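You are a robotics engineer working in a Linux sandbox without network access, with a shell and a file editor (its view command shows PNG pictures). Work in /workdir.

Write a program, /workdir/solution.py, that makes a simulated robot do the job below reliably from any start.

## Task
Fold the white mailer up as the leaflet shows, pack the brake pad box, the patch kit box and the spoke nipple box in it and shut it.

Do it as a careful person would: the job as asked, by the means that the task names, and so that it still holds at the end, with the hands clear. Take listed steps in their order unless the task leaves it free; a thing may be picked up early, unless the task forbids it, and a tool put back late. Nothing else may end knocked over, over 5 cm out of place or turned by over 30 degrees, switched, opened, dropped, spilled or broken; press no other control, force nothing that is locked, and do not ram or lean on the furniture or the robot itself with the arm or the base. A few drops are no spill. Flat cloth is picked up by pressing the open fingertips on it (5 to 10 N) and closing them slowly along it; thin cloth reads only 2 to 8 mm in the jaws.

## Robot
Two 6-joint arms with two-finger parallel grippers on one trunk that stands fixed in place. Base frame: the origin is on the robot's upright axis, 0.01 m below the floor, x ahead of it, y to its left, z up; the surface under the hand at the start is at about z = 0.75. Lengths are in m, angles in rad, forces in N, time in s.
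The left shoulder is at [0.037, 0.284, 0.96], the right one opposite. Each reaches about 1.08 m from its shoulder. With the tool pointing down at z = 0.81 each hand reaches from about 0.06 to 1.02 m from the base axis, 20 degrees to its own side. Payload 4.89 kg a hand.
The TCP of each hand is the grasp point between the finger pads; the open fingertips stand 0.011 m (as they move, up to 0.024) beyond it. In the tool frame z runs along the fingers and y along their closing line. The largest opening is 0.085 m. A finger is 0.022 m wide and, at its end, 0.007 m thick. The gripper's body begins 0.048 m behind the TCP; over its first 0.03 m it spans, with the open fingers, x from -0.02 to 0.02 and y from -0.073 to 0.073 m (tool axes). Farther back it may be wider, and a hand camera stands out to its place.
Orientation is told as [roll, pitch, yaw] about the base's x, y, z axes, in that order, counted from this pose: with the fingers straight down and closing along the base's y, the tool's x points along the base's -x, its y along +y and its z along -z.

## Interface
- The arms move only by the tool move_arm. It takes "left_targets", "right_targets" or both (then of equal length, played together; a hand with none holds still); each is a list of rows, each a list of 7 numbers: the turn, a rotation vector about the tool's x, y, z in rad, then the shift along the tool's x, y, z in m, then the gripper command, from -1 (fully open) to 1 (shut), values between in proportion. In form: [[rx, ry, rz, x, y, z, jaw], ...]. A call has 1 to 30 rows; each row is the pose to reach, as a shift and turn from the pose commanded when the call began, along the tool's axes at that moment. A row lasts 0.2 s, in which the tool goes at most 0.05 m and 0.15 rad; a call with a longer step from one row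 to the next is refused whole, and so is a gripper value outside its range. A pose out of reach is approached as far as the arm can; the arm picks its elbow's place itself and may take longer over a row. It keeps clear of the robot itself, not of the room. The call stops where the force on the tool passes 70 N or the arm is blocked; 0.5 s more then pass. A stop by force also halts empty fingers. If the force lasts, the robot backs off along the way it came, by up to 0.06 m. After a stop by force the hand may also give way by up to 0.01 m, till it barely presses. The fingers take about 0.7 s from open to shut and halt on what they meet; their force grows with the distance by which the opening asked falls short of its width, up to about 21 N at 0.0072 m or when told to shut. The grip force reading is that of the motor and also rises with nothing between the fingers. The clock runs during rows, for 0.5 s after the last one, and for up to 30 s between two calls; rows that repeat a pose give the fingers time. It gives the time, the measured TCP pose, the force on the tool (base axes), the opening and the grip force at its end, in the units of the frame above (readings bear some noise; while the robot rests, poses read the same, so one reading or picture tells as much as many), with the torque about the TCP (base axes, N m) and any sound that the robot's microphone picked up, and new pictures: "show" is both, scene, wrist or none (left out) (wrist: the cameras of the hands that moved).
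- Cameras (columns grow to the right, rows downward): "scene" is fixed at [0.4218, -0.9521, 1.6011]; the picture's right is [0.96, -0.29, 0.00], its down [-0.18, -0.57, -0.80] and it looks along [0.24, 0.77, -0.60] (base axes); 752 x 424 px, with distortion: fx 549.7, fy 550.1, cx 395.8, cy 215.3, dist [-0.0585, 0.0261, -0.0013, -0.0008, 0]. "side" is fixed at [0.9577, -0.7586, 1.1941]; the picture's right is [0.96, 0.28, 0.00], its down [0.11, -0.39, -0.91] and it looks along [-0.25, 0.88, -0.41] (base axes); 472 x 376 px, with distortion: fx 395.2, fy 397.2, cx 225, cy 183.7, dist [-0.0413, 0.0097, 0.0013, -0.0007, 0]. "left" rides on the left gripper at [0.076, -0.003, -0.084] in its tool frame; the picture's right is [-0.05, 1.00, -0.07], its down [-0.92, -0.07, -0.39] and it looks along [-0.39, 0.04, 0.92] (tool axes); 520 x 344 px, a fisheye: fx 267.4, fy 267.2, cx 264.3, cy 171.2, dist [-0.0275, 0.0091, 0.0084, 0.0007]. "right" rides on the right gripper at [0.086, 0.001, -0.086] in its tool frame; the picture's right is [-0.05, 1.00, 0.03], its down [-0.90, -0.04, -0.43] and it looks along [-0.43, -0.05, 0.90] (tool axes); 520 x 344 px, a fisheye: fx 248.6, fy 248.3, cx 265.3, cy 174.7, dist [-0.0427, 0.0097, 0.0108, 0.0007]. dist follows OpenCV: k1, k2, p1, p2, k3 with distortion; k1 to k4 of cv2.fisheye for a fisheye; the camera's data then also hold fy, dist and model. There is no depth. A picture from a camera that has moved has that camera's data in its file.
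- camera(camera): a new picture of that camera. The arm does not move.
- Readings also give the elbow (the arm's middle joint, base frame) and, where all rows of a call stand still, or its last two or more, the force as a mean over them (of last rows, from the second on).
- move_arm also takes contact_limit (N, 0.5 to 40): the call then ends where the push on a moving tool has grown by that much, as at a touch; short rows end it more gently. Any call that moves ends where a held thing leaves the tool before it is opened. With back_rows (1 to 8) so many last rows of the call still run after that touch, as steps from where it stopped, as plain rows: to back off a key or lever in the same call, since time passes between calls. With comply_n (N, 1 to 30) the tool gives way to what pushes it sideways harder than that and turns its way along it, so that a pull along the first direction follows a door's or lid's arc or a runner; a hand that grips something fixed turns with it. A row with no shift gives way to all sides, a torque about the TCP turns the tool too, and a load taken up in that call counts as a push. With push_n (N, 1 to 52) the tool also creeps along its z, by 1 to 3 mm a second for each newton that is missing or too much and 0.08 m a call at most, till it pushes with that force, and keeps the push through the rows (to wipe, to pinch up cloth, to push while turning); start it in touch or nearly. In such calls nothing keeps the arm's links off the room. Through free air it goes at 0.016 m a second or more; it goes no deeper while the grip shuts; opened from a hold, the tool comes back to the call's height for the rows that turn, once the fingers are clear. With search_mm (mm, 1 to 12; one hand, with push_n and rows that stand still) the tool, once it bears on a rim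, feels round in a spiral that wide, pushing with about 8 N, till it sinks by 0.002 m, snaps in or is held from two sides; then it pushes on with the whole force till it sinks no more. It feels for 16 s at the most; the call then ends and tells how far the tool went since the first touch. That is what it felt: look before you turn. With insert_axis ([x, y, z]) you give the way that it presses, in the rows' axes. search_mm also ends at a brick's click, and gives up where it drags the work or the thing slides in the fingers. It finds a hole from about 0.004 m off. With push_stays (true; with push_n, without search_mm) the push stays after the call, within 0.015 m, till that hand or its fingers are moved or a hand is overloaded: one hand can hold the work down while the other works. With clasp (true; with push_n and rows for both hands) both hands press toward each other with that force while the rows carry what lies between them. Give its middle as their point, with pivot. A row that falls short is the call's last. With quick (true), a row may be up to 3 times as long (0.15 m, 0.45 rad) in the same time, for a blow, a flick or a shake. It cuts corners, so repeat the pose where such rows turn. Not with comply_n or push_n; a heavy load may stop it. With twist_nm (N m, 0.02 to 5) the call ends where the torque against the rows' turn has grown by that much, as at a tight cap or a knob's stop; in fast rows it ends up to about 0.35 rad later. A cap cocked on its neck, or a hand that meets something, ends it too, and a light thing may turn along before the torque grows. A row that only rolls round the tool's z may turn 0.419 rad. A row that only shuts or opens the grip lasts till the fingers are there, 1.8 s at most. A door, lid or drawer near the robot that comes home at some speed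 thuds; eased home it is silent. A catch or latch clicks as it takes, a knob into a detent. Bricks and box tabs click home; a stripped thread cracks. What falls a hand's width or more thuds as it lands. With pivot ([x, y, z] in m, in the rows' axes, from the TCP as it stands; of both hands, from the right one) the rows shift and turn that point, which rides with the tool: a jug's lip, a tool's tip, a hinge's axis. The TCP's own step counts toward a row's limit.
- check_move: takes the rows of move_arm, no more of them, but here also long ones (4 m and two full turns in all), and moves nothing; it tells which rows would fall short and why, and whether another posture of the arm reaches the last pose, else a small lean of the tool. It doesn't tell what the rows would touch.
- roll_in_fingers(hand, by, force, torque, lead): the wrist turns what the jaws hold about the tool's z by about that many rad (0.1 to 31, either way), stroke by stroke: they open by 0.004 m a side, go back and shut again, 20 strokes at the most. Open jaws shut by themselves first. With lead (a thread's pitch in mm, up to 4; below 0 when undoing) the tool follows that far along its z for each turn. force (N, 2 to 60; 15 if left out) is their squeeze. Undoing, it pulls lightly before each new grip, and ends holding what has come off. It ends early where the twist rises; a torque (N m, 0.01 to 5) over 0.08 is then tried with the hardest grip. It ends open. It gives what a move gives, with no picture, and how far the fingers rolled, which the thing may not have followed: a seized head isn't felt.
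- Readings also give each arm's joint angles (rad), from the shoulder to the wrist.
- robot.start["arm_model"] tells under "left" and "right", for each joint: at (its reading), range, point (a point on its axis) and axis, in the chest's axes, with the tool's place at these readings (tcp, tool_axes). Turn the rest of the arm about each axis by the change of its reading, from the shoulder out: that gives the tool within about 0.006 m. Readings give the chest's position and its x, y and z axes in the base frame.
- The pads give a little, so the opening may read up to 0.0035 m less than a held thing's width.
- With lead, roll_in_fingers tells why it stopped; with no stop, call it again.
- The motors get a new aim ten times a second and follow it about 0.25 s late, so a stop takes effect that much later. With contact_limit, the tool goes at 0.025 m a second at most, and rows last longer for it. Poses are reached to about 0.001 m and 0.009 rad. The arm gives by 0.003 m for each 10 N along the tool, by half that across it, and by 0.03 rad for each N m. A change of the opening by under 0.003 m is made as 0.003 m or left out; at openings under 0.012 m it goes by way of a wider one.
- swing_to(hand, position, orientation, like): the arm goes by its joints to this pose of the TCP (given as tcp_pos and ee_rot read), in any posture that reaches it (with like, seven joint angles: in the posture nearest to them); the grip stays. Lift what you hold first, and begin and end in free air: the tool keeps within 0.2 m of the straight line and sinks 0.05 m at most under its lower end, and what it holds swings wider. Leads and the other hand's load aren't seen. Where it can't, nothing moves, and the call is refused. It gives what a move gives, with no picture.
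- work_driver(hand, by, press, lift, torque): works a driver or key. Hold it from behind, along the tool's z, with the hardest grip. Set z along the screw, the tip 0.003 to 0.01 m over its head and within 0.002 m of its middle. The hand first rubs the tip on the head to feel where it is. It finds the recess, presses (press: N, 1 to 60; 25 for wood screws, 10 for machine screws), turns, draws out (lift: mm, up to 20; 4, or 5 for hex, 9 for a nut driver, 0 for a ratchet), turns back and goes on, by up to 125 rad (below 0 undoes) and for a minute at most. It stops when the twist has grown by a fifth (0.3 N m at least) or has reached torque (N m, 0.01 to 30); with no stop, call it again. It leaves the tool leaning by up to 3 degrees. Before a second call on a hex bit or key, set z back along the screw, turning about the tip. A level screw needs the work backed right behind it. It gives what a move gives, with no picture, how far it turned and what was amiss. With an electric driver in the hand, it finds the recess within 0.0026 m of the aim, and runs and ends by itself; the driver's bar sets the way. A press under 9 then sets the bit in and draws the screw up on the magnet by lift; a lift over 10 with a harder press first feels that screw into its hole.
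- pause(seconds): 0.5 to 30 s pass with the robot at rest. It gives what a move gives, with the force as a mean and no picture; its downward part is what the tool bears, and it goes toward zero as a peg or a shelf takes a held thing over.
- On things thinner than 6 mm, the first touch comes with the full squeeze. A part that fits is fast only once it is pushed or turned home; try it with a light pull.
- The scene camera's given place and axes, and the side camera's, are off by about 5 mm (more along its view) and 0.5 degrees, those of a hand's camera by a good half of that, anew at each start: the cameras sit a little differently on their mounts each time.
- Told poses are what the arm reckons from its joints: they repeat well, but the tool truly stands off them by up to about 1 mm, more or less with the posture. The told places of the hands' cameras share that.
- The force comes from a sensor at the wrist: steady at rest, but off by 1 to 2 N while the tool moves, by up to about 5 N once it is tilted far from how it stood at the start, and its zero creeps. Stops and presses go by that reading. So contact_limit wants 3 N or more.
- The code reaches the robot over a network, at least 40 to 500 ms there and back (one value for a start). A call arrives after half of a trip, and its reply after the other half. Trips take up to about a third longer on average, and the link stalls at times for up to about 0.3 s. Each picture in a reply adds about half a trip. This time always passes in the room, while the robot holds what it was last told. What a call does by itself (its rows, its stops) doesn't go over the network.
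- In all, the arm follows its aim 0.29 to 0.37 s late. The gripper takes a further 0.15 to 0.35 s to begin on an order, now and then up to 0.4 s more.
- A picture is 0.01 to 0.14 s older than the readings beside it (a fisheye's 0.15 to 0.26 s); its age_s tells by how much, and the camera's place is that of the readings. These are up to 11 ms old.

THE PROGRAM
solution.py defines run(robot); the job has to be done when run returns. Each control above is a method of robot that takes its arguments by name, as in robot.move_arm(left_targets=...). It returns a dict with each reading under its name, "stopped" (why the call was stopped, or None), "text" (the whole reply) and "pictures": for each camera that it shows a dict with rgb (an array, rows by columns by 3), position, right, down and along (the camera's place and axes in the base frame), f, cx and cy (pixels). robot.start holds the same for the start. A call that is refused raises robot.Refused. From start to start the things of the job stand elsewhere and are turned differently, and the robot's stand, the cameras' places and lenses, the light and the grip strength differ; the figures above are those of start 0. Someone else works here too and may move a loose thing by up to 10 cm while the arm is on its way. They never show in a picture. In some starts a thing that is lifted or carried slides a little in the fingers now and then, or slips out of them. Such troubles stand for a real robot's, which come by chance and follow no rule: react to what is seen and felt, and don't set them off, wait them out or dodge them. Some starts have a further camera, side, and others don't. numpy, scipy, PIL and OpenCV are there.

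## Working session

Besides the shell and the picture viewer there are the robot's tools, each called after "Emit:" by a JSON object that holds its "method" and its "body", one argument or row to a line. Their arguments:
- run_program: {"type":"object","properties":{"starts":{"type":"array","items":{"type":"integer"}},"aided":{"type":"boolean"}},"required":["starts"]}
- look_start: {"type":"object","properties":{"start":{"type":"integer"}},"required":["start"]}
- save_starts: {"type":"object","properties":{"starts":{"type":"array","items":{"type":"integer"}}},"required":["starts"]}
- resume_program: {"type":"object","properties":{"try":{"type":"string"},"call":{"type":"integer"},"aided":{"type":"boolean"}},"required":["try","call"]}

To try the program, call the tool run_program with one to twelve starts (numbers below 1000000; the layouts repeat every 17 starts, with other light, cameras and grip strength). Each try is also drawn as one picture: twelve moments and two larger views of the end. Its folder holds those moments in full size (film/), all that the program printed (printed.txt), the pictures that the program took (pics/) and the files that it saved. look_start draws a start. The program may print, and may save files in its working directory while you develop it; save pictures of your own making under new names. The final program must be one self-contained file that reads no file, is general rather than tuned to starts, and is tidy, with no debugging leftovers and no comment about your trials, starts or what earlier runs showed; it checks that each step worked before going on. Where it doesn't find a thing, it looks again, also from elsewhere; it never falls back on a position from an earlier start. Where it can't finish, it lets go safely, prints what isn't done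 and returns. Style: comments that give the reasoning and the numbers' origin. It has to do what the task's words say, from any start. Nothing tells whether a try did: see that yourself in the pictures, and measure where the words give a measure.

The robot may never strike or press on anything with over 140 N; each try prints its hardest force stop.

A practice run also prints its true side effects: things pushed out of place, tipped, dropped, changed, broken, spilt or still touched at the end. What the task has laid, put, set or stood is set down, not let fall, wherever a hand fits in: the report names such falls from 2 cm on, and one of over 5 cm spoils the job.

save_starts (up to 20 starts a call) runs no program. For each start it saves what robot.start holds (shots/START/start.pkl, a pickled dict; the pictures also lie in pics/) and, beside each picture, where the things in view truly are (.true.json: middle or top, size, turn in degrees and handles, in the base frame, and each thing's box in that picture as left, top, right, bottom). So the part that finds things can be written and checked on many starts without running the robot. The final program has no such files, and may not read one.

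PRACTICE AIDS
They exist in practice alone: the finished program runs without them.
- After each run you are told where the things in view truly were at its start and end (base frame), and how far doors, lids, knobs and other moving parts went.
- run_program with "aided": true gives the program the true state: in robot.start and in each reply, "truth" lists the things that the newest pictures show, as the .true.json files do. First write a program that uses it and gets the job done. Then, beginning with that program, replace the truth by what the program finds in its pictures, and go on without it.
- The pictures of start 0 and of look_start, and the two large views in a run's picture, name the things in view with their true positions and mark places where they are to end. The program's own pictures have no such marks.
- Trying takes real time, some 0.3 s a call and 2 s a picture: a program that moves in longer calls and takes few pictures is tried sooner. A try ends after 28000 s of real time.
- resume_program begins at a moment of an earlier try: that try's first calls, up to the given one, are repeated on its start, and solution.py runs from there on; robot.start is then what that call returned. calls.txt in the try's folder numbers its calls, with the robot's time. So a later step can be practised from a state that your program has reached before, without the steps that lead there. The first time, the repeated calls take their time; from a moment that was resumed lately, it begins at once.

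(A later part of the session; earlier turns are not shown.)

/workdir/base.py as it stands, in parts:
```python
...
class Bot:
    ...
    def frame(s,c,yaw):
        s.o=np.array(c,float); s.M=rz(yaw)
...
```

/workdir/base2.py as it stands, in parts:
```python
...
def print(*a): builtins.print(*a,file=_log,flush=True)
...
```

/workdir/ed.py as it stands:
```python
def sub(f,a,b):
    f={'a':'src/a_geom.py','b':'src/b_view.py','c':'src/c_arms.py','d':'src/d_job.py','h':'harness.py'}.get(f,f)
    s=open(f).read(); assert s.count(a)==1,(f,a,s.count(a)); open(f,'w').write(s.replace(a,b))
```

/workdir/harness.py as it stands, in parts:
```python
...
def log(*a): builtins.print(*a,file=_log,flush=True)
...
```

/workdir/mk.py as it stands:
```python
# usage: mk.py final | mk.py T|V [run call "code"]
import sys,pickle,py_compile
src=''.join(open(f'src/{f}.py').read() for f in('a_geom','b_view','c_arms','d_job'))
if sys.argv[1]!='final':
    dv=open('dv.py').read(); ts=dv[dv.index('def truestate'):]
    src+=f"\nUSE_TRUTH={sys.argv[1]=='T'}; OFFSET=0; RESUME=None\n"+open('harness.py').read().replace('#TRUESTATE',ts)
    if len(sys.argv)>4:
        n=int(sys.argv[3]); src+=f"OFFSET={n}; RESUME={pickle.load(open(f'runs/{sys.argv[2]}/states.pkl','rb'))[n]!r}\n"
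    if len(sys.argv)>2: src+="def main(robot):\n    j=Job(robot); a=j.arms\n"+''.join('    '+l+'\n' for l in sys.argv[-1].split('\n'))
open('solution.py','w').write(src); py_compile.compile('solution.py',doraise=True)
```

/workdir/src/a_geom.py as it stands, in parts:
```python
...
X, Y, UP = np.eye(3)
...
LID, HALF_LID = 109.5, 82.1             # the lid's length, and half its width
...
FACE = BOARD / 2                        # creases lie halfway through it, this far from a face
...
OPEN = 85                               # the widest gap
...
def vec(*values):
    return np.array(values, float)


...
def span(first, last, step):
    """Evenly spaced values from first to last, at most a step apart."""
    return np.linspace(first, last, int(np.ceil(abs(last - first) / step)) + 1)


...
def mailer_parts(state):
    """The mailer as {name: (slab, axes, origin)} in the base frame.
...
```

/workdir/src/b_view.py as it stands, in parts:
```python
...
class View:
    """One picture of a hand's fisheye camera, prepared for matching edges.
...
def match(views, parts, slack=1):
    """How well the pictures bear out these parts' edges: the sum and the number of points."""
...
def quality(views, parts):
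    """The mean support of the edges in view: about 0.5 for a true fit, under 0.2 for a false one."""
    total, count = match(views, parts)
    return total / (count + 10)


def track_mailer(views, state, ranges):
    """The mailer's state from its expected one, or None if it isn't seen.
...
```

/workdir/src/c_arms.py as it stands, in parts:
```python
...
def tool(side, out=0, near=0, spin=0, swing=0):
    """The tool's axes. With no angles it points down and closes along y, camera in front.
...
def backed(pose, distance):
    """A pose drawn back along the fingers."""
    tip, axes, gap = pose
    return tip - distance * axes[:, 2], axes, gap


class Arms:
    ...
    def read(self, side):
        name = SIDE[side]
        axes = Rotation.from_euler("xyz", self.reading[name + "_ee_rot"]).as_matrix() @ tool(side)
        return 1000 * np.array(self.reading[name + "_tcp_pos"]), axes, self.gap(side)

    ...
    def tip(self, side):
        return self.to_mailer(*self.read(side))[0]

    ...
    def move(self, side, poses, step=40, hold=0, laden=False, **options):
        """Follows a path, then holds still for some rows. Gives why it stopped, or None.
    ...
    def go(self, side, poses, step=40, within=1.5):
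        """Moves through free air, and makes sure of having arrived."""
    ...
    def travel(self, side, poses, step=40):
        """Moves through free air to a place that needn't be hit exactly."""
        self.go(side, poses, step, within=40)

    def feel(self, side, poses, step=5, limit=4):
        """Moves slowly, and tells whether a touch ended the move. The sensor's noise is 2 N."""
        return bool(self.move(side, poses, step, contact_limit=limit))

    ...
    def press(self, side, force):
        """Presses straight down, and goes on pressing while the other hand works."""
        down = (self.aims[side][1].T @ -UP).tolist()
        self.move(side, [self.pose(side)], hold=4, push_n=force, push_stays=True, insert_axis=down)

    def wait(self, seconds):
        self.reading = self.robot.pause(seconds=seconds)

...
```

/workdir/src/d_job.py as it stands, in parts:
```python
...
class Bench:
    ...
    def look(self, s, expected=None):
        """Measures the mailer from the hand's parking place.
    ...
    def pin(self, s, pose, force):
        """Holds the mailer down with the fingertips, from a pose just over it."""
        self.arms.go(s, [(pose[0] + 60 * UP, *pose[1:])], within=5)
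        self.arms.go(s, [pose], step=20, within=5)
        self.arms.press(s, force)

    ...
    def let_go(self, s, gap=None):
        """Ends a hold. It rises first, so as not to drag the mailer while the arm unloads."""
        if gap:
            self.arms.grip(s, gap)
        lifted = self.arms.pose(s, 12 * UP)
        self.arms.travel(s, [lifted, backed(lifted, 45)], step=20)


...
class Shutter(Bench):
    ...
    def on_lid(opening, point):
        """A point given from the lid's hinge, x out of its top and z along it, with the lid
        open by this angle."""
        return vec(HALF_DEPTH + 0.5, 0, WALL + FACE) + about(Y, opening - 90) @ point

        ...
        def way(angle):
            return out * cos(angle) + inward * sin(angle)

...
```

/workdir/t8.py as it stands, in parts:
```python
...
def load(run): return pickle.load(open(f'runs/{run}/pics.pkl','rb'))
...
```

```bash
cd /workdir && cat > x9.txt <<'E'
def box(): return (a.frame.T@(np.array(SPY.T['white mailer']['centre'])*1000-a.origin))[:2],round((SPY.T['white mailer']['yaw']-j.mailer['yaw'])%180-90,1)
for y,out,force,gentle,gap in ((96,22,22,1,75),(96,22,22,1,75),(96,22,22,1,75),(96,22,30,1,75),(96,22,22,2,75),(96,26,22,1,75),(96,26,22,1,75),(95,22,22,1,60)):
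    log('VARIANT',y,out,force,gentle,gap,box())
    pose=(vec(0,-y,72),tool(-1,out=out,spin=90),gap)
    a.go(-1,[(pose[0]+40*UP,*pose[1:]),pose],step=20,within=5)
    if gentle==1: a.feel(-1,[a.pose(-1,-16*UP)],step=1,limit=force-6)
    else:
        for k in range(14):
            a.move(-1,[a.pose(-1,-1.5*UP)],hold=2); log('   BOX',box())
    log('   BOX',box())
    a.press(-1,force); log('   BOX',box())
    a.wait(8); log('   BOX',box(),a.tip(-1),a.force(-1))
    j.let_go(-1); j.look(1)
E
python3 mk.py V 054_start828126 360 "$(cat x9.txt)"
cat > lb.py <<'E'
import re,sys
out=[]
for l in open(f'runs/{sys.argv[1]}/log.txt').read().split('\n'):
    l=re.sub(r' +',' ',l).replace('[ ','[').replace('array','').replace('np.float64','')
    if 'travel' in l or 'LOOK' in l: continue
    if l.startswith(' BOX'): out[-1]=re.split(r' (white|brake|patch|spoke)',out[-1])[0]+l[4:]
    else: out.append(re.sub(r'^\S+ \S+:\d+','',l)[:110])
print('\n'.join(out))
E
```

```text
(no output)
```

Emit:
{"method": "resume_program", "body": {
  "try": "054_start828126",
  "call": 360,
  "aided": true
}}

```text
start 828126: the program ran to its end; ended at 1042 s after 74 calls; force stops 0; side effects: none; picture: runs/059_start828126/film.png
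truly, at the start (base frame, m): white mailer middle [0.646, -0.029, 0.745], turned -109.0 degrees; brake pad box middle [0.636, 0.342, 0.752], turned 27.0 degrees; white mailer inside top [0.65, -0.031, 0.746], turned -109.0 degrees; patch kit box middle [0.664, -0.325, 0.751], turned -103.0 degrees; spoke nipple box middle [0.771, -0.307, 0.752], turned -95.0 degrees; white mailer left inner wall middle [0.712, 0.157, 0.745], turned to 0.0 degrees (shut 90.0, open 0.0); white mailer left wall top middle [0.7, 0.123, 0.745], turned to 0.0 degrees (shut 90.0, open 0.0); white mailer left outer wall middle [0.688, 0.09, 0.745], turned to -0.0 degrees (shut 90.0, open 0.0); white mailer left front ear middle [0.602, 0.108, 0.745], turned to -0.0 degrees (shut 90.0, open 0.0); white mailer left back ear middle [0.767, 0.05, 0.745], turned to 0.0 degrees (shut 90.0, open 0.0); white mailer right inner wall middle [0.58, -0.215, 0.745], turned to 0.0 degrees (shut 90.0, open 0.0); white mailer right wall top middle [0.592, -0.182, 0.745], turned to 0.0 degrees (shut 90.0, open 0.0); white mailer right back ear middle [0.69, -0.167, 0.745], turned to 0.0 degrees (shut 90.0, open 0.0); white mailer right outer wall middle [0.604, -0.148, 0.745], turned to -0.0 degrees (shut 90.0, open 0.0); white mailer front wall middle [0.563, 0.0, 0.745], turned to 0.0 degrees (shut 90.0, open 0.0); white mailer right lid wing middle [0.777, -0.188, 0.745], turned to 0.0 degrees (shut 90.0, open 0.0)
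truly, at the end (base frame, m): white mailer middle [0.67, -0.001, 0.745], turned -90.0 degrees; brake pad box middle [0.672, 0.051, 0.755], turned 0.0 degrees; white mailer inside top [0.674, -0.001, 0.746], turned -90.0 degrees; patch kit box middle [0.675, -0.054, 0.754], turned -180.0 degrees; spoke nipple box middle [0.674, -0.002, 0.755], turned 180.0 degrees; white mailer right lid wing middle [0.706, -0.083, 0.867], turned to 90.3 degrees (shut 90.0, open 0.0); white mailer right wall top middle [0.67, -0.091, 0.81], turned to 86.8 degrees (shut 90.0, open 0.0); white mailer right outer wall middle [0.67, -0.095, 0.778], turned to 89.6 degrees (shut 90.0, open 0.0); white mailer right inner wall middle [0.67, -0.087, 0.778], turned to 92.5 degrees (shut 90.0, open 0.0); white mailer lid middle [0.73, -0.001, 0.865], turned to -4.0 degrees (shut 90.0, open 0.0); white mailer tuck flap middle [0.709, -0.001, 0.935], turned to 61.9 degrees (shut 90.0, open 0.0); white mailer left lid wing middle [0.707, 0.084, 0.867], turned to 83.4 degrees (shut 90.0, open 0.0); white mailer front wall middle [0.614, -0.001, 0.777], turned to 89.5 degrees (shut 90.0, open 0.0); white mailer back wall middle [0.727, -0.001, 0.778], turned to 90.2 degrees (shut 90.0, open 0.0); white mailer left wall top middle [0.671, 0.089, 0.81], turned to 85.3 degrees (shut 90.0, open 0.0); white mailer left front ear middle [0.639, 0.089, 0.776], turned to 89.5 degrees (shut 90.0, open 0.0)
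truly, parts that move: white mailer left inner wall turns from 90 (shut) to 0 (open) degrees: 0 at the start, 0 to 94 on the way, 94 at the end; white mailer left wall top turns from 90 (shut) to 0 (open) degrees: 0 at the start, 0 to 85.3 on the way, 85.3 at the end; white mailer left outer wall turns from 90 (shut) to 0 (open) degrees: -0 at the start, -0 to 89.6 on the way, 89.6 at the end; white mailer left front ear turns from 90 (shut) to 0 (open) degrees: -0 at the start, -0 to 89.5 on the way, 89.5 at the end; white mailer left back ear turns from 90 (shut) to 0 (open) degrees: 0 at the start, 0 to 0 on the way, 0 at the end; white mailer right inner wall turns from 90 (shut) to 0 (open) degrees: 0 at the start, 0 to 92.6 on the way, 92.5 at the end; white mailer right wall top turns from 90 (shut) to 0 (open) degrees: 0 at the start, 0 to 86.8 on the way, 86.8 at the end; white mailer right back ear turns from 90 (shut) to 0 (open) degrees: 0 at the start, 0 to 0 on the way, 0 at the end
```

```bash
cd /workdir; python3 lb.py 059_start828126
```

```text
VARIANT 96 22 22 1 75 (([0.6, 0. ]), (0.6))
 r[-0.4 -96.2 71.8] F[-1. -0.7 0.2] g75.2/0 F=90 B=90 Lid=-4 T=62 lW=83 lT=85 lI=94 rW=90 rO=90 rT=87 rI=93 
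 r[0.3 -95.7 65.7] F[-1.9 -0.6 3.2] g75.2/1 TOUCH (([0.6, 1. ]), (0.6))
 r[0.6 -95.7 65.4] F[-2.1 1.5 21.4] g76.5/8  (([0.6, 1. ]), (0.6)) (([0.6, 1. ]), (0.6)) [0.7 -95.8 65.4] [-2. 1.1 21.6]
VARIANT 96 22 22 1 75 (([0.4, 1.4]), (0.4))
 r[0.2 -95.7 72.5] F[-0.7 0.1 0. ] g75.2/0 
 r[1. -95.5 65.7] F[-1.6 -0.3 1.6] g75.2/1 TOUCH (([0.4, 1.4]), (0.4))
 r[0.9 -95.1 65.2] F[-2.7 1. 21.3] g76.5/8  (([0.4, 1.4]), (0.4)) (([0.4, 1.4]), (0.4)) [1. -95.2 65.2] [-2.6 0.8 21.3]
VARIANT 96 22 22 1 75 (([0.1, 1.1]), (0.3))
 r[0.1 -95.5 72.4] F[-0.6 -0.4 0. ] g75.5/0 
 r[1.2 -94.1 65. ] F[-1.1 -0.8 5.9] g65.9/1 (([5.1, 3.2]), (0.3))
 r[1.7 -95. 62.9] F[-2.5 -0.8 17.9] g76.5/8 (([6. , 5.2]), (0.3)) (([6. , 5.2]), (1.3)) [1.8 -94.9 62.7] [-2.5 -0.7 21.4]
VARIANT 96 22 30 1 75 (([0.7, 0.6]), (-0.5))
 r[-0. -95.9 71.8] F[-1. -0.5 0.4] g75.2/0 
 r[0.3 -95.6 65.2] F[-2.4 1.3 20. ] g76.2/8 (([0.7, 0.6]), (-0.5))
 r[0.8 -95.6 65.1] F[-4.3 0.8 29. ] g76.8/13  (([0.7, 0.6]), (-0.5)) (([0.7, 0.6]), (-0.5)) [0.9 -95.8 65.1] [-4.1 0.2 28.9]
VARIANT 96 22 22 2 75 (([0.6, 0.3]), (-0.5))
 r[0. -95.3 72.7] F[-0.8 -0.5 0.4] g75.2/0 
 r[-0.1 -95.4 70.9] F[-1.1 -0.5 0.2] g75.2/0  (([0.6, 0.3]), (-0.5))
 r[-0.2 -95.3 69.3] F[-0.9 -0.3 0. ] g75.2/0  (([0.6, 0.3]), (-0.5))
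 r[-0.2 -95.4 68.2] F[-0.9 -0.3 0.3] g75.2/0  (([0.6, 0.3]), (-0.5))
 r[0.1 -95.5 66.1] F[-0.9 -0.6 0.5] g75.2/0  (([0.6, 0.3]), (-0.5))
 r[0.2 -95.4 65.8] F[-0.5 -0.2 3. ] g75.2/1  (([0.6, 0.3]), (-0.5))
 r[0.2 -95.4 65.7] F[-1.1 0.1 5.2] g75.2/1  (([0.6, 0.3]), (-0.5))
 r[-0.1 -95.5 65.6] F[-2.1 0.1 9.5] g75.5/3  (([0.6, 0.3]), (-0.5))
 r[0. -95.5 65.5] F[-2.8 -0.1 11.9] g75.5/4  (([0.6, 0.3]), (-0.5))
 r[0.4 -95.6 65.5] F[-3.4 -0.9 16.1] g76.2/8  (([0.6, 0.3]), (0.5))
 r[0.4 -95.6 65.5] F[-2.4 0.8 18.4] g76.2/7  (([0.6, 0.3]), (0.5))
 r[0.7 -95.6 65.4] F[-2.4 1. 20.3] g76.2/8  (([0.6, 0.3]), (0.5))
 r[0.8 -95.7 65.5] F[-3.3 1. 24.9] g76.5/10  (([0.6, 0.3]), (0.5))
 r[0.8 -95.7 65.4] F[-4. 1.2 26.9] g76.5/11  (([0.6, 0.3]), (0.5))
 r[1. -95.7 65.3] F[-4.4 0.8 31.2] g76.8/14  (([0.6, 0.3]), (0.5)) (([0.6, 0.3]), (0.5))
 r[0.9 -95.7 65.4] F[-3. 0.8 21. ] g76.2/8  (([0.6, 0.3]), (0.5)) (([0.6, 0.3]), (0.5)) [0.9 -95.8 65.4] [-2.7 0.6 20.9]
VARIANT 96 26 22 1 75 (([0. , 0.8]), (0.5))
 r[0.3 -95.8 72.5] F[-0.9 -0.6 -0.2] g75.2/0 
 r[0.8 -95.9 65. ] F[-1. -0.3 1.6] g75.2/0 TOUCH (([1. , 1.8]), (0.5))
 r[0.9 -96.1 64.6] F[-2.8 1.3 22. ] g76.2/8  (([1. , 1.8]), (0.5)) (([1. , 0.8]), (0.5)) [0.9 -96.2 64.6] [-2.7 1.2 22.1]
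VARIANT 96 26 22 1 75 (([1. , 0.6]), (0.4))
 r[-0.4 -96.3 72.6] F[-1.3 -0.1 -0.1] g75.2/0 
 r[0.8 -96.4 64.9] F[-1.2 -0.4 1.2] g75.2/0 (([1. , 1.6]), (0.4))
 r[0.6 -96.1 64.6] F[-3. 1. 21.4] g76.2/8  (([1. , 1.6]), (0.4)) (([1. , 1.6]), (0.4)) [0.7 -96.2 64.5] [-3.1 1.2 21.3]
VARIANT 95 22 22 1 60 (([0.5, 1.3]), (0.3))
 r[-0.5 -94.4 72. ] F[-1. -0.6 -0.4] g60.2/0 
 r[-0.1 -95.6 65.5] F[-0.8 -0.4 0.8] g60.2/0 (([0.5, 1.3]), (0.3))
 r[0.7 -95.5 65. ] F[-2.8 0.5 20.7] g60.8/6  (([0.5, 1.3]), (0.3)) (([0.5, 1.3]), (0.3)) [0.8 -95.5 65. ] [-3.1 0.7 20.9]
```

```bash
cd /workdir
cat > x9.txt <<'E'
def box(): return (a.frame.T@(np.array(SPY.T['white mailer']['centre'])*1000-a.origin))[:2],round((SPY.T['white mailer']['yaw']-j.mailer['yaw'])%180-90,1)
for y,out,force,test,gap in ((96,23,24,0,85),)*4+((96,23,32,0,85),)*2+((96,23,24,1,85),(96,23,24,1,0)):
    log('VARIANT',y,out,force,gap,box())
    pose=(vec(0,-y,72),tool(-1,out=out,spin=90),gap)
    a.travel(-1,[(pose[0]+40*UP,*pose[1:])]*4+[pose],step=20)
    a.press(-1,force); log('   BOX',box())
    if test:
        p=(vec(-74,25,45),tool(1),0)
        a.go(1,[backed(p,110),p])
        for k in range(8):
            a.move(1,[(vec(-68+1.5*k,25,45),tool(1),0)],hold=2); log('   BOX',box(),a.force(-1))
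        a.travel(1,[p,backed(p,110)])
    j.let_go(-1); j.look(1)
E
python3 mk.py V 054_start828126 360 "$(cat x9.txt)"
```

```text
(no output)
```

Emit:
{"method": "resume_program", "body": {
  "try": "054_start828126",
  "call": 360,
  "aided": true
}}

```text
start 828126: the program ran to its end; ended at 959 s after 60 calls; force stops 0; side effects: none; picture: runs/060_start828126/film.png
truly, at the start (base frame, m): white mailer middle [0.646, -0.029, 0.745], turned -109.0 degrees; brake pad box middle [0.636, 0.342, 0.752], turned 27.0 degrees; white mailer inside top [0.65, -0.031, 0.746], turned -109.0 degrees; patch kit box middle [0.664, -0.325, 0.751], turned -103.0 degrees; spoke nipple box middle [0.771, -0.307, 0.752], turned -95.0 degrees; white mailer left inner wall middle [0.712, 0.157, 0.745], turned to 0.0 degrees (shut 90.0, open 0.0); white mailer left wall top middle [0.7, 0.123, 0.745], turned to 0.0 degrees (shut 90.0, open 0.0); white mailer left outer wall middle [0.688, 0.09, 0.745], turned to -0.0 degrees (shut 90.0, open 0.0); white mailer left front ear middle [0.602, 0.108, 0.745], turned to -0.0 degrees (shut 90.0, open 0.0); white mailer left back ear middle [0.767, 0.05, 0.745], turned to 0.0 degrees (shut 90.0, open 0.0); white mailer right inner wall middle [0.58, -0.215, 0.745], turned to 0.0 degrees (shut 90.0, open 0.0); white mailer right wall top middle [0.592, -0.182, 0.745], turned to 0.0 degrees (shut 90.0, open 0.0); white mailer right back ear middle [0.69, -0.167, 0.745], turned to 0.0 degrees (shut 90.0, open 0.0); white mailer right outer wall middle [0.604, -0.148, 0.745], turned to -0.0 degrees (shut 90.0, open 0.0); white mailer front wall middle [0.563, 0.0, 0.745], turned to 0.0 degrees (shut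 90.0, open 0.0); white mailer right lid wing middle [0.777, -0.188, 0.745], turned to 0.0 degrees (shut 90.0, open 0.0)
truly, at the end (base frame, m): white mailer middle [0.678, -0.005, 0.745], turned -98.0 degrees; brake pad box middle [0.686, 0.046, 0.755], turned -7.0 degrees; white mailer inside top [0.682, -0.006, 0.746], turned -98.0 degrees; patch kit box middle [0.676, -0.059, 0.754], turned 173.0 degrees; spoke nipple box middle [0.681, -0.007, 0.755], turned 172.0 degrees; white mailer right lid wing middle [0.703, -0.091, 0.867], turned to 90.4 degrees (shut 90.0, open 0.0); white mailer right wall top middle [0.666, -0.095, 0.81], turned to 86.8 degrees (shut 90.0, open 0.0); white mailer right outer wall middle [0.666, -0.098, 0.778], turned to 89.6 degrees (shut 90.0, open 0.0); white mailer right inner wall middle [0.667, -0.091, 0.778], turned to 92.6 degrees (shut 90.0, open 0.0); white mailer lid middle [0.738, -0.013, 0.865], turned to -4.0 degrees (shut 90.0, open 0.0); white mailer tuck flap middle [0.717, -0.011, 0.935], turned to 62.0 degrees (shut 90.0, open 0.0); white mailer back wall middle [0.734, -0.013, 0.778], turned to 90.2 degrees (shut 90.0, open 0.0); white mailer front wall middle [0.623, 0.002, 0.777], turned to 90.7 degrees (shut 90.0, open 0.0); white mailer left lid wing middle [0.725, 0.074, 0.867], turned to 83.4 degrees (shut 90.0, open 0.0); white mailer left wall top middle [0.69, 0.084, 0.81], turned to 85.3 degrees (shut 90.0, open 0.0); white mailer left front ear middle [0.659, 0.088, 0.776], turned to 89.5 degrees (shut 90.0, open 0.0)
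truly, parts that move: white mailer left inner wall turns from 90 (shut) to 0 (open) degrees: 0 at the start, 0 to 94 on the way, 94 at the end; white mailer left wall top turns from 90 (shut) to 0 (open) degrees: 0 at the start, 0 to 85.3 on the way, 85.3 at the end; white mailer left outer wall turns from 90 (shut) to 0 (open) degrees: -0 at the start, -0 to 89.6 on the way, 89.6 at the end; white mailer left front ear turns from 90 (shut) to 0 (open) degrees: -0 at the start, -0 to 89.5 on the way, 89.5 at the end; white mailer left back ear turns from 90 (shut) to 0 (open) degrees: 0 at the start, 0 to 0 on the way, 0 at the end; white mailer right inner wall turns from 90 (shut) to 0 (open) degrees: 0 at the start, 0 to 92.6 on the way, 92.6 at the end; white mailer right wall top turns from 90 (shut) to 0 (open) degrees: 0 at the start, 0 to 86.8 on the way, 86.8 at the end; white mailer right back ear turns from 90 (shut) to 0 (open) degrees: 0 at the start, 0 to 0 on the way, 0 at the end
```

```bash
cd /workdir; python3 lb.py 060_start828126
```

```text
VARIANT 96 23 24 85 (([0.6, 0. ]), (0.6))
 r[0.3 -95.9 65.4] F[-4.4 -0. 23.6] g85.8/1  (([0.6, 0. ]), (0.6))
VARIANT 96 23 24 85 (([0.1, 0.5]), (0.4))
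 r[0.5 -95.9 65.2] F[-3.8 0.4 23.3] g85.8/3  (([0.1, 1.5]), (0.4))
VARIANT 96 23 24 85 (([-0.3, 1.5]), (0.3))
 r[1. -96.1 65.1] F[-3.1 0.3 23.5] g85.8/2 (([0.7, 1.5]), (0.3))
VARIANT 96 23 24 85 (([0.3, 0.7]), (0.2))
 r[0.9 -95.2 65.7] F[-4.2 -0.2 23.2] g85.8/2 (([1.3, 0.7]), (0.2))
VARIANT 96 23 32 85 (([0.9, 0.6]), (0.1))
 r[0.9 -95.7 65.4] F[-5.3 0.1 29.8] g85.8/3 (([0.9, 0.6]), (0.1))
VARIANT 96 23 32 85 (([0. , 0.6]), (-0.0))
 r[1.4 -95.6 65.2] F[-5.6 -0.5 31.7] g85.8/2  (([1. , 1.6]), (-0.0))
VARIANT 96 23 24 85 (([0.7, 1.1]), (-0.1))
 r[1.6 -95.6 65.3] F[-5.2 -0.4 23.5] g85.8/2 (([0.7, 1.1]), (-0.1))
 l[-74.3 24.5 44.5] F[0.2 0.1 0.6] g0.0/71 
 l[-68. 25.5 45.4] F[0. 0. 0.1] g0.0/78  (([0.7, 1.1]), (-0.1)) [-3.3 -0.7 23.1]
 l[-66.7 25.5 45.5] F[-1.5 0.5 -0.2] g0.0/79 (([1.7, 1.2]), (-0.1)) [-2.7 -1. 23.5]
 l[-64.9 25.7 45.4] F[-3. 0.9 -0.4] g0.0/79 (([2.7, 1.2]), (-0.1)) [-0.3 -0.5 22.9]
 l[-63.9 25.4 45.6] F[-3.8 -0.4 1.3] g0.0/79 (([3.7, 1.2]), (-1.1)) [-0.1 -1.2 22. ]
 l[-62.5 25.8 45.5] F[-3.9 1.6 0. ] g0.0/78 (([4.7, 0.2]), (-1.1)) [-0.2 -1.4 24. ]
 l[-61.4 26. 45.5] F[-4.1 1.6 -0.4] g0.0/79 (([5.7, 0.2]), (-2.1)) [0.1 -2.2 23.3]
 l[-60.1 26. 45.7] F[-4.6 2.7 0.2] g0.0/79 (([6.7, 0.2]), (-2.1)) [1.2 -3.2 22.7]
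 l[-59.1 26.6 45.5] F[-4.5 2. 0.2] g0.0/79 (([7.7, 0.2]), (-3.1)) [1.1 -4.2 23.3]
VARIANT 96 23 24 0 (([-0.5, 0.8]), (0.3))
 r[0.6 -95.1 64.5] F[-3.7 0.2 22.3] g0.0/78  (([0.5, 0.9]), (0.3))
 l[-74.6 25.4 44.2] F[0.6 -0.6 -0.1] g0.0/65 
 l[-67.6 25.2 45.3] F[-0.5 0.2 0.3] g0.0/79  (([0.5, 0.9]), (0.3)) [-3.4 -0.1 24. ]
 l[-66.7 25.1 45.4] F[-1.4 0.3 0.4] g0.0/79 (([1.5, 0.9]), (-0.7)) [-1.9 -0. 23.9]
 l[-64.6 25. 45.4] F[-1.6 1. 0. ] g0.0/79 (([3.5, 1. ]), (-0.7)) [-0.6 -0.6 23.6]
 l[-63.7 25.3 45.3] F[-2.3 0.6 1.6] g0.0/79  (([3.5, 1. ]), (-0.7)) [-0.3 -0.9 23.1]
 l[-61.8 25.6 45.5] F[-2.4 1.2 -0.8] g0.0/64 (([5.6, 0.2]), (-1.7)) [0.3 -1.1 23.3]
 l[-60.2 25.1 45.2] F[-1.8 0.4 -1.4] g0.0/65 (([6.6, 0.2]), (-2.7)) [0.9 -1. 23. ]
 l[-59.1 25.3 45.3] F[-1.7 1.4 -1.3] g0.0/64 (([7.6, 0.3]), (-2.7)) [0.7 -1.4 23.1]
 l[-57.1 25.5 45.3] F[-2.4 1.7 -0.4] g0.0/64 (([9.6, -0.6]), (-3.7)) [1. -1.1 23. ]
```

```bash
cd /workdir
python3 - <<'E'
from ed import sub
sub('d','''        """Two fingertips on a side wall's outer edge hold the box. The hand leans out just far
        enough for the flap to pass it, since slanting fingertips act as a wedge on the box."""
        self.pin(s, (vec(0, s * 96, 72), tool(s, out=22, spin=90), 75), 24)
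''','''        """Two fingertips on a side wall's outer edge hold the box and leave the lid its way.

        The hand leans out only as far as the flap needs, since slanting fingertips wedge the
        box away. The jaws are open against their stops, where they can't sway under the load.
        """
        self.pin(s, (vec(0, s * 96, 72), tool(s, out=23, spin=90), OPEN), 26)
''')
sub('d','point = self.on_lid(opening, vec(FACE, s * 25, LID - setback))','point = self.on_lid(opening, vec(FACE, 0, LID - setback))')
sub('d','for g in span(OPEN, gap, 5)], hold=1)','for g in span(OPEN, gap, 1.5)], hold=2)')
E
python3 mk.py V 054_start828126 360 "insist('shut',lambda k: j.shut_lid(1,k),lambda: j.opening()<3,tries=1)"
```

```text
(no output)
```

Emit:
{"method": "resume_program", "body": {
  "try": "054_start828126",
  "call": 360,
  "aided": true
}}

```text
start 828126: the program ran to its end; ended at 906 s after 17 calls; force stops 0; side effects: none; picture: runs/061_start828126/film.png
truly, at the start (base frame, m): white mailer middle [0.646, -0.029, 0.745], turned -109.0 degrees; brake pad box middle [0.636, 0.342, 0.752], turned 27.0 degrees; white mailer inside top [0.65, -0.031, 0.746], turned -109.0 degrees; patch kit box middle [0.664, -0.325, 0.751], turned -103.0 degrees; spoke nipple box middle [0.771, -0.307, 0.752], turned -95.0 degrees; white mailer left inner wall middle [0.712, 0.157, 0.745], turned to 0.0 degrees (shut 90.0, open 0.0); white mailer left wall top middle [0.7, 0.123, 0.745], turned to 0.0 degrees (shut 90.0, open 0.0); white mailer left outer wall middle [0.688, 0.09, 0.745], turned to -0.0 degrees (shut 90.0, open 0.0); white mailer left front ear middle [0.602, 0.108, 0.745], turned to -0.0 degrees (shut 90.0, open 0.0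); white mailer left back ear middle [0.767, 0.05, 0.745], turned to 0.0 degrees (shut 90.0, open 0.0); white mailer right inner wall middle [0.58, -0.215, 0.745], turned to 0.0 degrees (shut 90.0, open 0.0); white mailer right wall top middle [0.592, -0.182, 0.745], turned to 0.0 degrees (shut 90.0, open 0.0); white mailer right back ear middle [0.69, -0.167, 0.745], turned to 0.0 degrees (shut 90.0, open 0.0); white mailer right outer wall middle [0.604, -0.148, 0.745], turned to -0.0 degrees (shut 90.0, open 0.0); white mailer front wall middle [0.563, 0.0, 0.745], turned to 0.0 degrees (shut 90.0, open 0.0); white mailer right lid wing middle [0.777, -0.188, 0.745], turned to 0.0 degrees (shut 90.0, open 0.0)
truly, at the end (base frame, m): white mailer right wall top middle [0.661, -0.097, 0.81], turned to 86.8 degrees (shut 90.0, open 0.0); white mailer left wall top middle [0.667, 0.083, 0.81], turned to 85.3 degrees (shut 90.0, open 0.0); white mailer left outer wall middle [0.667, 0.086, 0.778], turned to 89.6 degrees (shut 90.0, open 0.0); white mailer right outer wall middle [0.661, -0.101, 0.778], turned to 89.6 degrees (shut 90.0, open 0.0); white mailer left lid wing middle [0.668, 0.075, 0.784], turned to 89.1 degrees (shut 90.0, open 0.0); white mailer right lid wing middle [0.663, -0.089, 0.784], turned to 90.4 degrees (shut 90.0, open 0.0); white mailer left inner wall middle [0.666, 0.079, 0.779], turned to 94.0 degrees (shut 90.0, open 0.0); white mailer right inner wall middle [0.661, -0.094, 0.778], turned to 92.6 degrees (shut 90.0, open 0.0); white mailer lid middle [0.664, -0.007, 0.808], turned to 91.3 degrees (shut 90.0, open 0.0); white mailer front wall middle [0.607, -0.005, 0.777], turned to 89.3 degrees (shut 90.0, open 0.0); white mailer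 tuck flap middle [0.61, -0.006, 0.776], turned to 88.3 degrees (shut 90.0, open 0.0); white mailer back wall middle [0.72, -0.009, 0.778], turned to 91.1 degrees (shut 90.0, open 0.0)
truly, parts that move: white mailer left inner wall turns from 90 (shut) to 0 (open) degrees: 0 at the start, 0 to 94 on the way, 94 at the end; white mailer left wall top turns from 90 (shut) to 0 (open) degrees: 0 at the start, 0 to 85.3 on the way, 85.3 at the end; white mailer left outer wall turns from 90 (shut) to 0 (open) degrees: -0 at the start, -0 to 89.6 on the way, 89.6 at the end; white mailer left front ear turns from 90 (shut) to 0 (open) degrees: -0 at the start, -0 to -0 on the way, -0 at the end; white mailer left back ear turns from 90 (shut) to 0 (open) degrees: 0 at the start, 0 to 0 on the way, 0 at the end; white mailer right inner wall turns from 90 (shut) to 0 (open) degrees: 0 at the start, 0 to 92.6 on the way, 92.6 at the end; white mailer right wall top turns from 90 (shut) to 0 (open) degrees: 0 at the start, 0 to 86.8 on the way, 86.8 at the end; white mailer right back ear turns from 90 (shut) to 0 (open) degrees: 0 at the start, 0 to 0 on the way, 0 at the end
```

```bash
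cd /workdir; W=130 ./lg 061_start828126 360 400
```

```text
[361] pin:807 r[-0.3 -95.9 131.8] F[-0.8 -0.4 0.7] g85.1/0 F=90 B=90 Lid=-4 T=62 lW=83 lO=90 lT=85 rW=90 rO=90 rT=87 rI=93 
[362] pin:808 r[-0.2 -95.8 71.9] F[-1.3 -0.4 -0.2] g85.1/0 lI=94 
[363] pin:809 r[0.8 -95.6 65.6] F[-3.4 0. 24.9] g85.8/2 
[364] close_lid:1447 l[29. -0.4 161.5] F[0.5 0.1 -0.2] g85.1/0 
[365] close_lid:1448 l[-50.1 0.1 126.6] F[0.9 -0.5 2.8] g85.1/0 Lid=50 lW=88 
[366] close_lid:1450 l[-33.4 -0.2 123.4] F[2. 0.5 0.5] g51.2/1 
[367] close_lid:1452 l[-11.1 -0.3 106.6] F[-1.4 0.1 6.8] g52.5/6 Lid=52 T=112 white=[3 0 1]-0/0 brake=[3 52 11]1/0 patch=[7 -53 10
[368] close_lid:1453 l[-24.2 0.3 81.6] F[-1.5 -1.7 3.8] g51.2/1 Lid=71 T=102 
[369] close_lid:1456 l[-28.9 0.1 90.9] F[0.5 -0.4 2.2] g63.4/1 Lid=69 T=104 
[370] press_lid:1461 l[-31.8 0. 68.9] F[2.6 -0. 8.4] g63.7/3 Lid=91 T=88 
[372] travel:623 l[-32.9 -0.1 77.2] F[1. -0.4 0.2] g63.4/0 
[373] travel:623 l[-33.5 -0. 147.8] F[0.6 0.3 -0.1] g63.4/0 
[374] travel:623 r[-0.3 -113.8 106.6] F[-0.9 -0.1 -0.5] g85.1/0 
[375] travel:623 r[-34.1 -201.4 190.1] F[-1. -0.8 -0.4] g85.1/0 
[376] travel:623 l[-44.2 199. 189.6] F[-1.6 -0.6 0.9] g85.1/0 
 LOOK 377 shut_lid:1477 1s q0.36 Lid=92 T=98 d[0.9 -0.5 -0.3] ERR[-0.6 -0.3 -0.1] T:98/88 lT:89/85 lI:90/94 rI:90/93
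```

```bash
cd /workdir; sed -n 95,148p src/b_view.py; sed -n 1,30p dv.py | cut -c1-220
cat > t21.py <<'E'
import glob,pickle,sys
exec(''.join(open(f'src/{f}.py').read() for f in('a_geom','b_view')))
from multiprocessing import Pool
def job(d):
    out=[]
    for p in pickle.load(open(d+'/pics.pkl','rb')):
        if not p['tag'].startswith('shut_lid') or 'true' not in p: continue
        v=View(p['pic'],p['hand'],p['mount'],p['blocks']); tr=p['true']
        f=track_mailer([v],p['prior'],{'lid':(0,93),'flap':(-15,110)})
        g={(l,t):match([v],mailer_parts({**f,'lid':l,'flap':t}),2) for l in (tr['lid'],54,90) for t in (tr['flap'],88)}
        out.append(f"{d[5:]} true {tr['lid']:.0f},{tr['flap']:.0f} fit {f['lid']:.0f},{f['flap']:.0f} q{quality([v],mailer_parts(f)):.2f} "+' '.join(f'{k[0]:.0f},{k[1]:.0f}:{x[0]:.0f}/{x[1]:.0f}' for k,x in g.items()))
    return out
with Pool(4) as P:
    for o in P.map(job,[d for d in sorted(glob.glob('runs/051_start2[0-5]')+glob.glob('runs/05[4578]_start828126')+glob.glob('runs/061*'))]): print('\n'.join(o))
E
python3 t21.py
```

```text
        """For each point of an edge: above 0 if the picture shows it, below if not."""
        pixels = self.project(points)
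        way = self.project(seconds) - pixels
        bins = np.rint(np.arctan2(way[..., 1], way[..., 0]) / np.pi * self.BINS).astype(int)
        return self.edge_map(slack)[(bins % self.BINS, *self.cell(pixels))]

    def crossings(self, pixels, normals, reach):
        """The edges that cross each pixel's normal: their offsets and weights."""
        offsets = np.arange(-reach - 2, reach + 3)
        tangents = normals[:, ::-1] * (1, -1)
        profile = 0
        for along in range(-3, 4):
            grid = (pixels + along * tangents)[:, None] + offsets[:, None] * normals[:, None]
            profile += cv2.remap(self.tones, grid.astype(np.float32), None, cv2.INTER_LINEAR,
                                 borderMode=cv2.BORDER_REPLICATE) / 7
        slope = np.linalg.norm(profile[:, 2:] - profile[:, :-2], axis=2) / 2
        before, peak, after = slope[:, :-2], slope[:, 1:-1], slope[:, 2:]
        found = (peak > before) & (peak >= after)
        shift = found * (after - before) / np.maximum(2 * (2 * peak - before - after), 1e-9)
        level = 0.012 + 0.3 * slope.max(1, keepdims=True)
        return offsets[2:-2] + shift, found * peak ** 3 / (peak ** 3 + level ** 3)


def match(views, parts, slack=1):
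    """How well the pictures bear out these parts' edges: the sum and the number of points."""
    points, seconds = edges_of(parts)
    total = count = 0
    for view in views:
        free = view.unhidden(parts, points)
        support = view.support(points[free], seconds[free], slack)
        total, count = total + support.sum(), count + np.count_nonzero(support)
    return total, count


def search(views, shape, state, reach, step, turns, bonus=None):
    """A shape's best place on a grid round its present one, for the given turns about z.

    A pixel spans about 1.25 mm, and the slack bridges half a step of the grid.
    """
    shifts = np.array(list(product(span(-reach, reach, step), span(-reach, reach, step), [0])))
    best, slack = (-np.inf,), int(np.ceil(step / 2.5))
    for yaw in state["yaw"] + turns:
        parts = shape({**state, "yaw": yaw})
        points, seconds = edges_of(parts)
        scores = 0
        for view in views:
            chosen = np.flatnonzero(view.unhidden(parts, points))[::len(points) // 400 + 1]
            scores += view.support(points[chosen] + shifts[:, None],
                                   seconds[chosen] + shifts[:, None], slack).sum(1)
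            if bonus:
                scores += bonus(parts, shifts)
        best = max(best, (scores.max(), *shifts[scores.argmax(), :2], yaw))
    return {**state, "x": state["x"] + best[1], "y": state["y"] + best[2], "yaw": best[3]}

import sys,glob,json,pickle,time
for f in ('a_geom','b_view'): exec(compile(open(f'/workdir/src/{f}.py').read(),f,'exec'))
np.set_printoptions(precision=1,suppress=True,linewidth=200)
R0=np.diag([-1.,1,-1])
def tiplen(gap): return 24.0-56.9+np.sqrt(57.15**2-(gap/2-5.0)**2)
def blocks(st,own):
    out=[]
    for s,h in SIDE.items():
        g=st[h+'_finger_gap']*1000; R=Rotation.from_euler('xyz',st[h+'_ee_rot']).as_matrix()@R0
        tip=np.array(st[h+'_tcp_pos'])*1000+R[:,2]*tiplen(g)
        B=[]
        for f in(1,-1):
            B+=[((-12,12),(f*g/2,f*(g/2+9)),(0,40)),((-15,15),(f*g/2,f*(g/2+22)),(36,50)),((-20,20),(f*(g/4),f*(g/2+38)),(46,66)),((-21,21),(0,f*74),(62,100))]
        if s!=own: B+=[((-58,105),(-45,45),(100,150)),((-60,60),(-60,60),(150,330))]
        for xs,ys,zs in B: out.append(tip+np.array(list(product(*[np.linspace(*a,3) for a in(xs,ys,zs)])))*(1,1,-1)@R.T)
    return out
def draw(view,parts,sc=2,col=(255,0,0)):
    im=view.rgb.copy(); im[~view.clear]=im[~view.clear]//2+(0,0,60)
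    im=cv2.resize(im,None,fx=sc,fy=sc,interpolation=cv2.INTER_CUBIC)
    if parts:
        P,Q=edges_of(parts); f=view.unhidden(parts,P)
        for u,v in (view.project(P[f])+.5)*sc-.5:
            if abs(u)<5000 and abs(v)<5000: cv2.circle(im,(int(round(u)),int(round(v))),1 if sc>=2 else 0,col,-1)
    return im
def sheet(ims,cols,name='v/a.png'):
    ims=list(ims); h=max(i.shape[0] for i in ims); w=max(i.shape[1] for i in ims)
    o=np.zeros((h*((len(ims)+cols-1)//cols),w*cols,3),np.uint8)
    for k,i in enumerate(ims): o[k//cols*h:k//cols*h+i.shape[0],k%cols*w:k%cols*w+i.shape[1]]=i
    cv2.imwrite('/workdir/'+name,o[...,::-1])
FLAT={**{k:0. for k in PANELS},'x':550.,'y':0.,'z':741.,'yaw':0.}
051_start20 true 93,104 fit 93,104 q0.28 93,104:107/329 93,88:107/329 54,104:47/333 54,88:24/294 90,104:102/337 90,88:102/336
051_start21 true 92,79 fit 92,79 q0.34 92,79:118/328 92,88:115/324 54,79:36/309 54,88:34/302 90,79:117/333 90,88:115/328
051_start23 true 92,98 fit 92,85 q0.36 92,98:115/330 92,88:115/330 54,98:47/305 54,88:39/284 90,98:114/336 90,88:114/336
051_start24 true 92,85 fit 92,92 q0.37 92,85:130/333 92,88:130/333 54,85:41/291 54,88:40/290 90,85:131/345 90,88:130/340
051_start25 true 92,95 fit 91,95 q0.35 92,95:121/317 92,88:121/317 54,95:33/290 54,88:32/284 90,95:120/325 90,88:120/325
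054_start828126 true 52,49 fit 52,52 q0.35 52,49:102/299 52,88:75/281 54,49:97/292 54,88:71/275 90,49:46/301 90,88:57/296
054_start828126 true 52,51 fit 52,54 q0.34 52,51:97/290 52,88:74/277 54,51:94/286 54,88:72/276 90,51:44/297 90,88:54/292
054_start828126 true 53,49 fit 53,51 q0.36 53,49:103/293 53,88:81/300 54,49:101/288 54,88:80/294 90,49:50/305 90,88:60/301
054_start828126 true 53,52 fit 53,53 q0.36 53,52:101/291 53,88:78/302 54,52:99/285 54,88:77/295 90,52:51/307 90,88:59/302
054_start828126 true 53,52 fit 53,53 q0.36 53,52:110/311 53,88:76/300 54,52:101/295 54,88:73/295 90,52:53/316 90,88:62/312
055_start828126 true 18,81 fit 17,83 q0.39 18,81:130/322 18,88:120/323 54,81:9/254 54,88:11/249 90,81:74/302 90,88:68/279
055_start828126 true 50,82 fit 51,82 q0.37 50,82:106/288 50,88:93/279 54,82:75/276 54,88:66/270 90,82:41/311 90,88:45/311
057_start828126 true 55,9 fit 94,83 q0.35 55,9:143/353 55,88:90/318 54,9:132/353 54,88:90/318 90,9:72/284 90,88:106/315
058_start828126 true 53,51 fit 52,53 q0.35 53,51:95/281 53,88:75/277 54,51:91/281 54,88:73/277 90,51:41/292 90,88:54/287
061_start828126 true 91,88 fit 92,98 q0.36 91,88:117/326 91,88:117/326 54,88:35/294 54,88:35/294 90,88:116/330 90,88:116/330
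```

```bash
cd /workdir && python3 - <<'E'
from ed import sub
sub('t21.py',"f=track_mailer([v],p['prior'],{'lid':(0,93),'flap':(-15,110)})","f=track_mailer([v],{**p['prior'],'lid':54,'flap':50},{'flap':(-10,110),'lid':(0,93)})")
sub('t21.py',"""+' '.join(f'{k[0]:.0f},{k[1]:.0f}:{x[0]:.0f}/{x[1]:.0f}' for k,x in g.items()))""",")")
sub('t21.py',"glob.glob('runs/051_start2[0-5]')","glob.glob('runs/051_*')+glob.glob('runs/048_*')")
sub('t21.py',"print('\\n'.join(o))","print(' | '.join(o))")
E
python3 t21.py
```

```text
048_start1 true 92,95 fit 92,98 q0.33 
048_start10 true 94,92 fit 94,89 q0.31 
048_start11 true 92,95 fit 92,95 q0.32 
048_start12 true 93,95 fit 93,95 q0.32 
048_start15 true 92,92 fit 92,92 q0.38 
048_start16 true 92,85 fit 92,85 q0.34 
048_start2 true 92,110 fit 92,104 q0.32 
048_start3 true 92,101 fit 92,101 q0.31 
048_start5 true 92,92 fit 92,92 q0.33 
048_start6 true 92,79 fit 34,7 q0.25 
048_start7 true 92,110 fit 92,81 q0.41 

051_start17 true 93,110 fit 93,92 q0.33 
051_start20 true 93,104 fit 93,92 q0.28 
051_start21 true 92,79 fit 92,79 q0.34 
051_start23 true 92,98 fit 92,104 q0.36 
051_start24 true 92,85 fit 92,104 q0.37 
051_start25 true 92,95 fit 91,98 q0.35 
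051_start26 true 93,82 fit 93,82 q0.37 

051_start29 true 92,95 fit 92,107 q0.31 
051_start30 true 92,92 fit 92,89 q0.37 
051_start31 true 93,84 fit 93,104 q0.38 
051_start32 true 93,84 fit 93,98 q0.30 
054_start828126 true 52,49 fit 52,52 q0.35  | 054_start828126 true 52,51 fit 52,54 q0.34  | 054_start828126 true 53,49 fit 53,51 q0.36  | 054_start828126 true 53,52 fit 53,54 q0.36  | 054_start828126 true 53,52 fit 53,54 q0.36 
055_start828126 true 18,81 fit 17,83 q0.39  | 055_start828126 true 50,82 fit 51,81 q0.37 
057_start828126 true 55,9 fit 55,8 q0.43 
058_start828126 true 53,51 fit 52,53 q0.35 
061_start828126 true 91,88 fit 92,76 q0.36 
```

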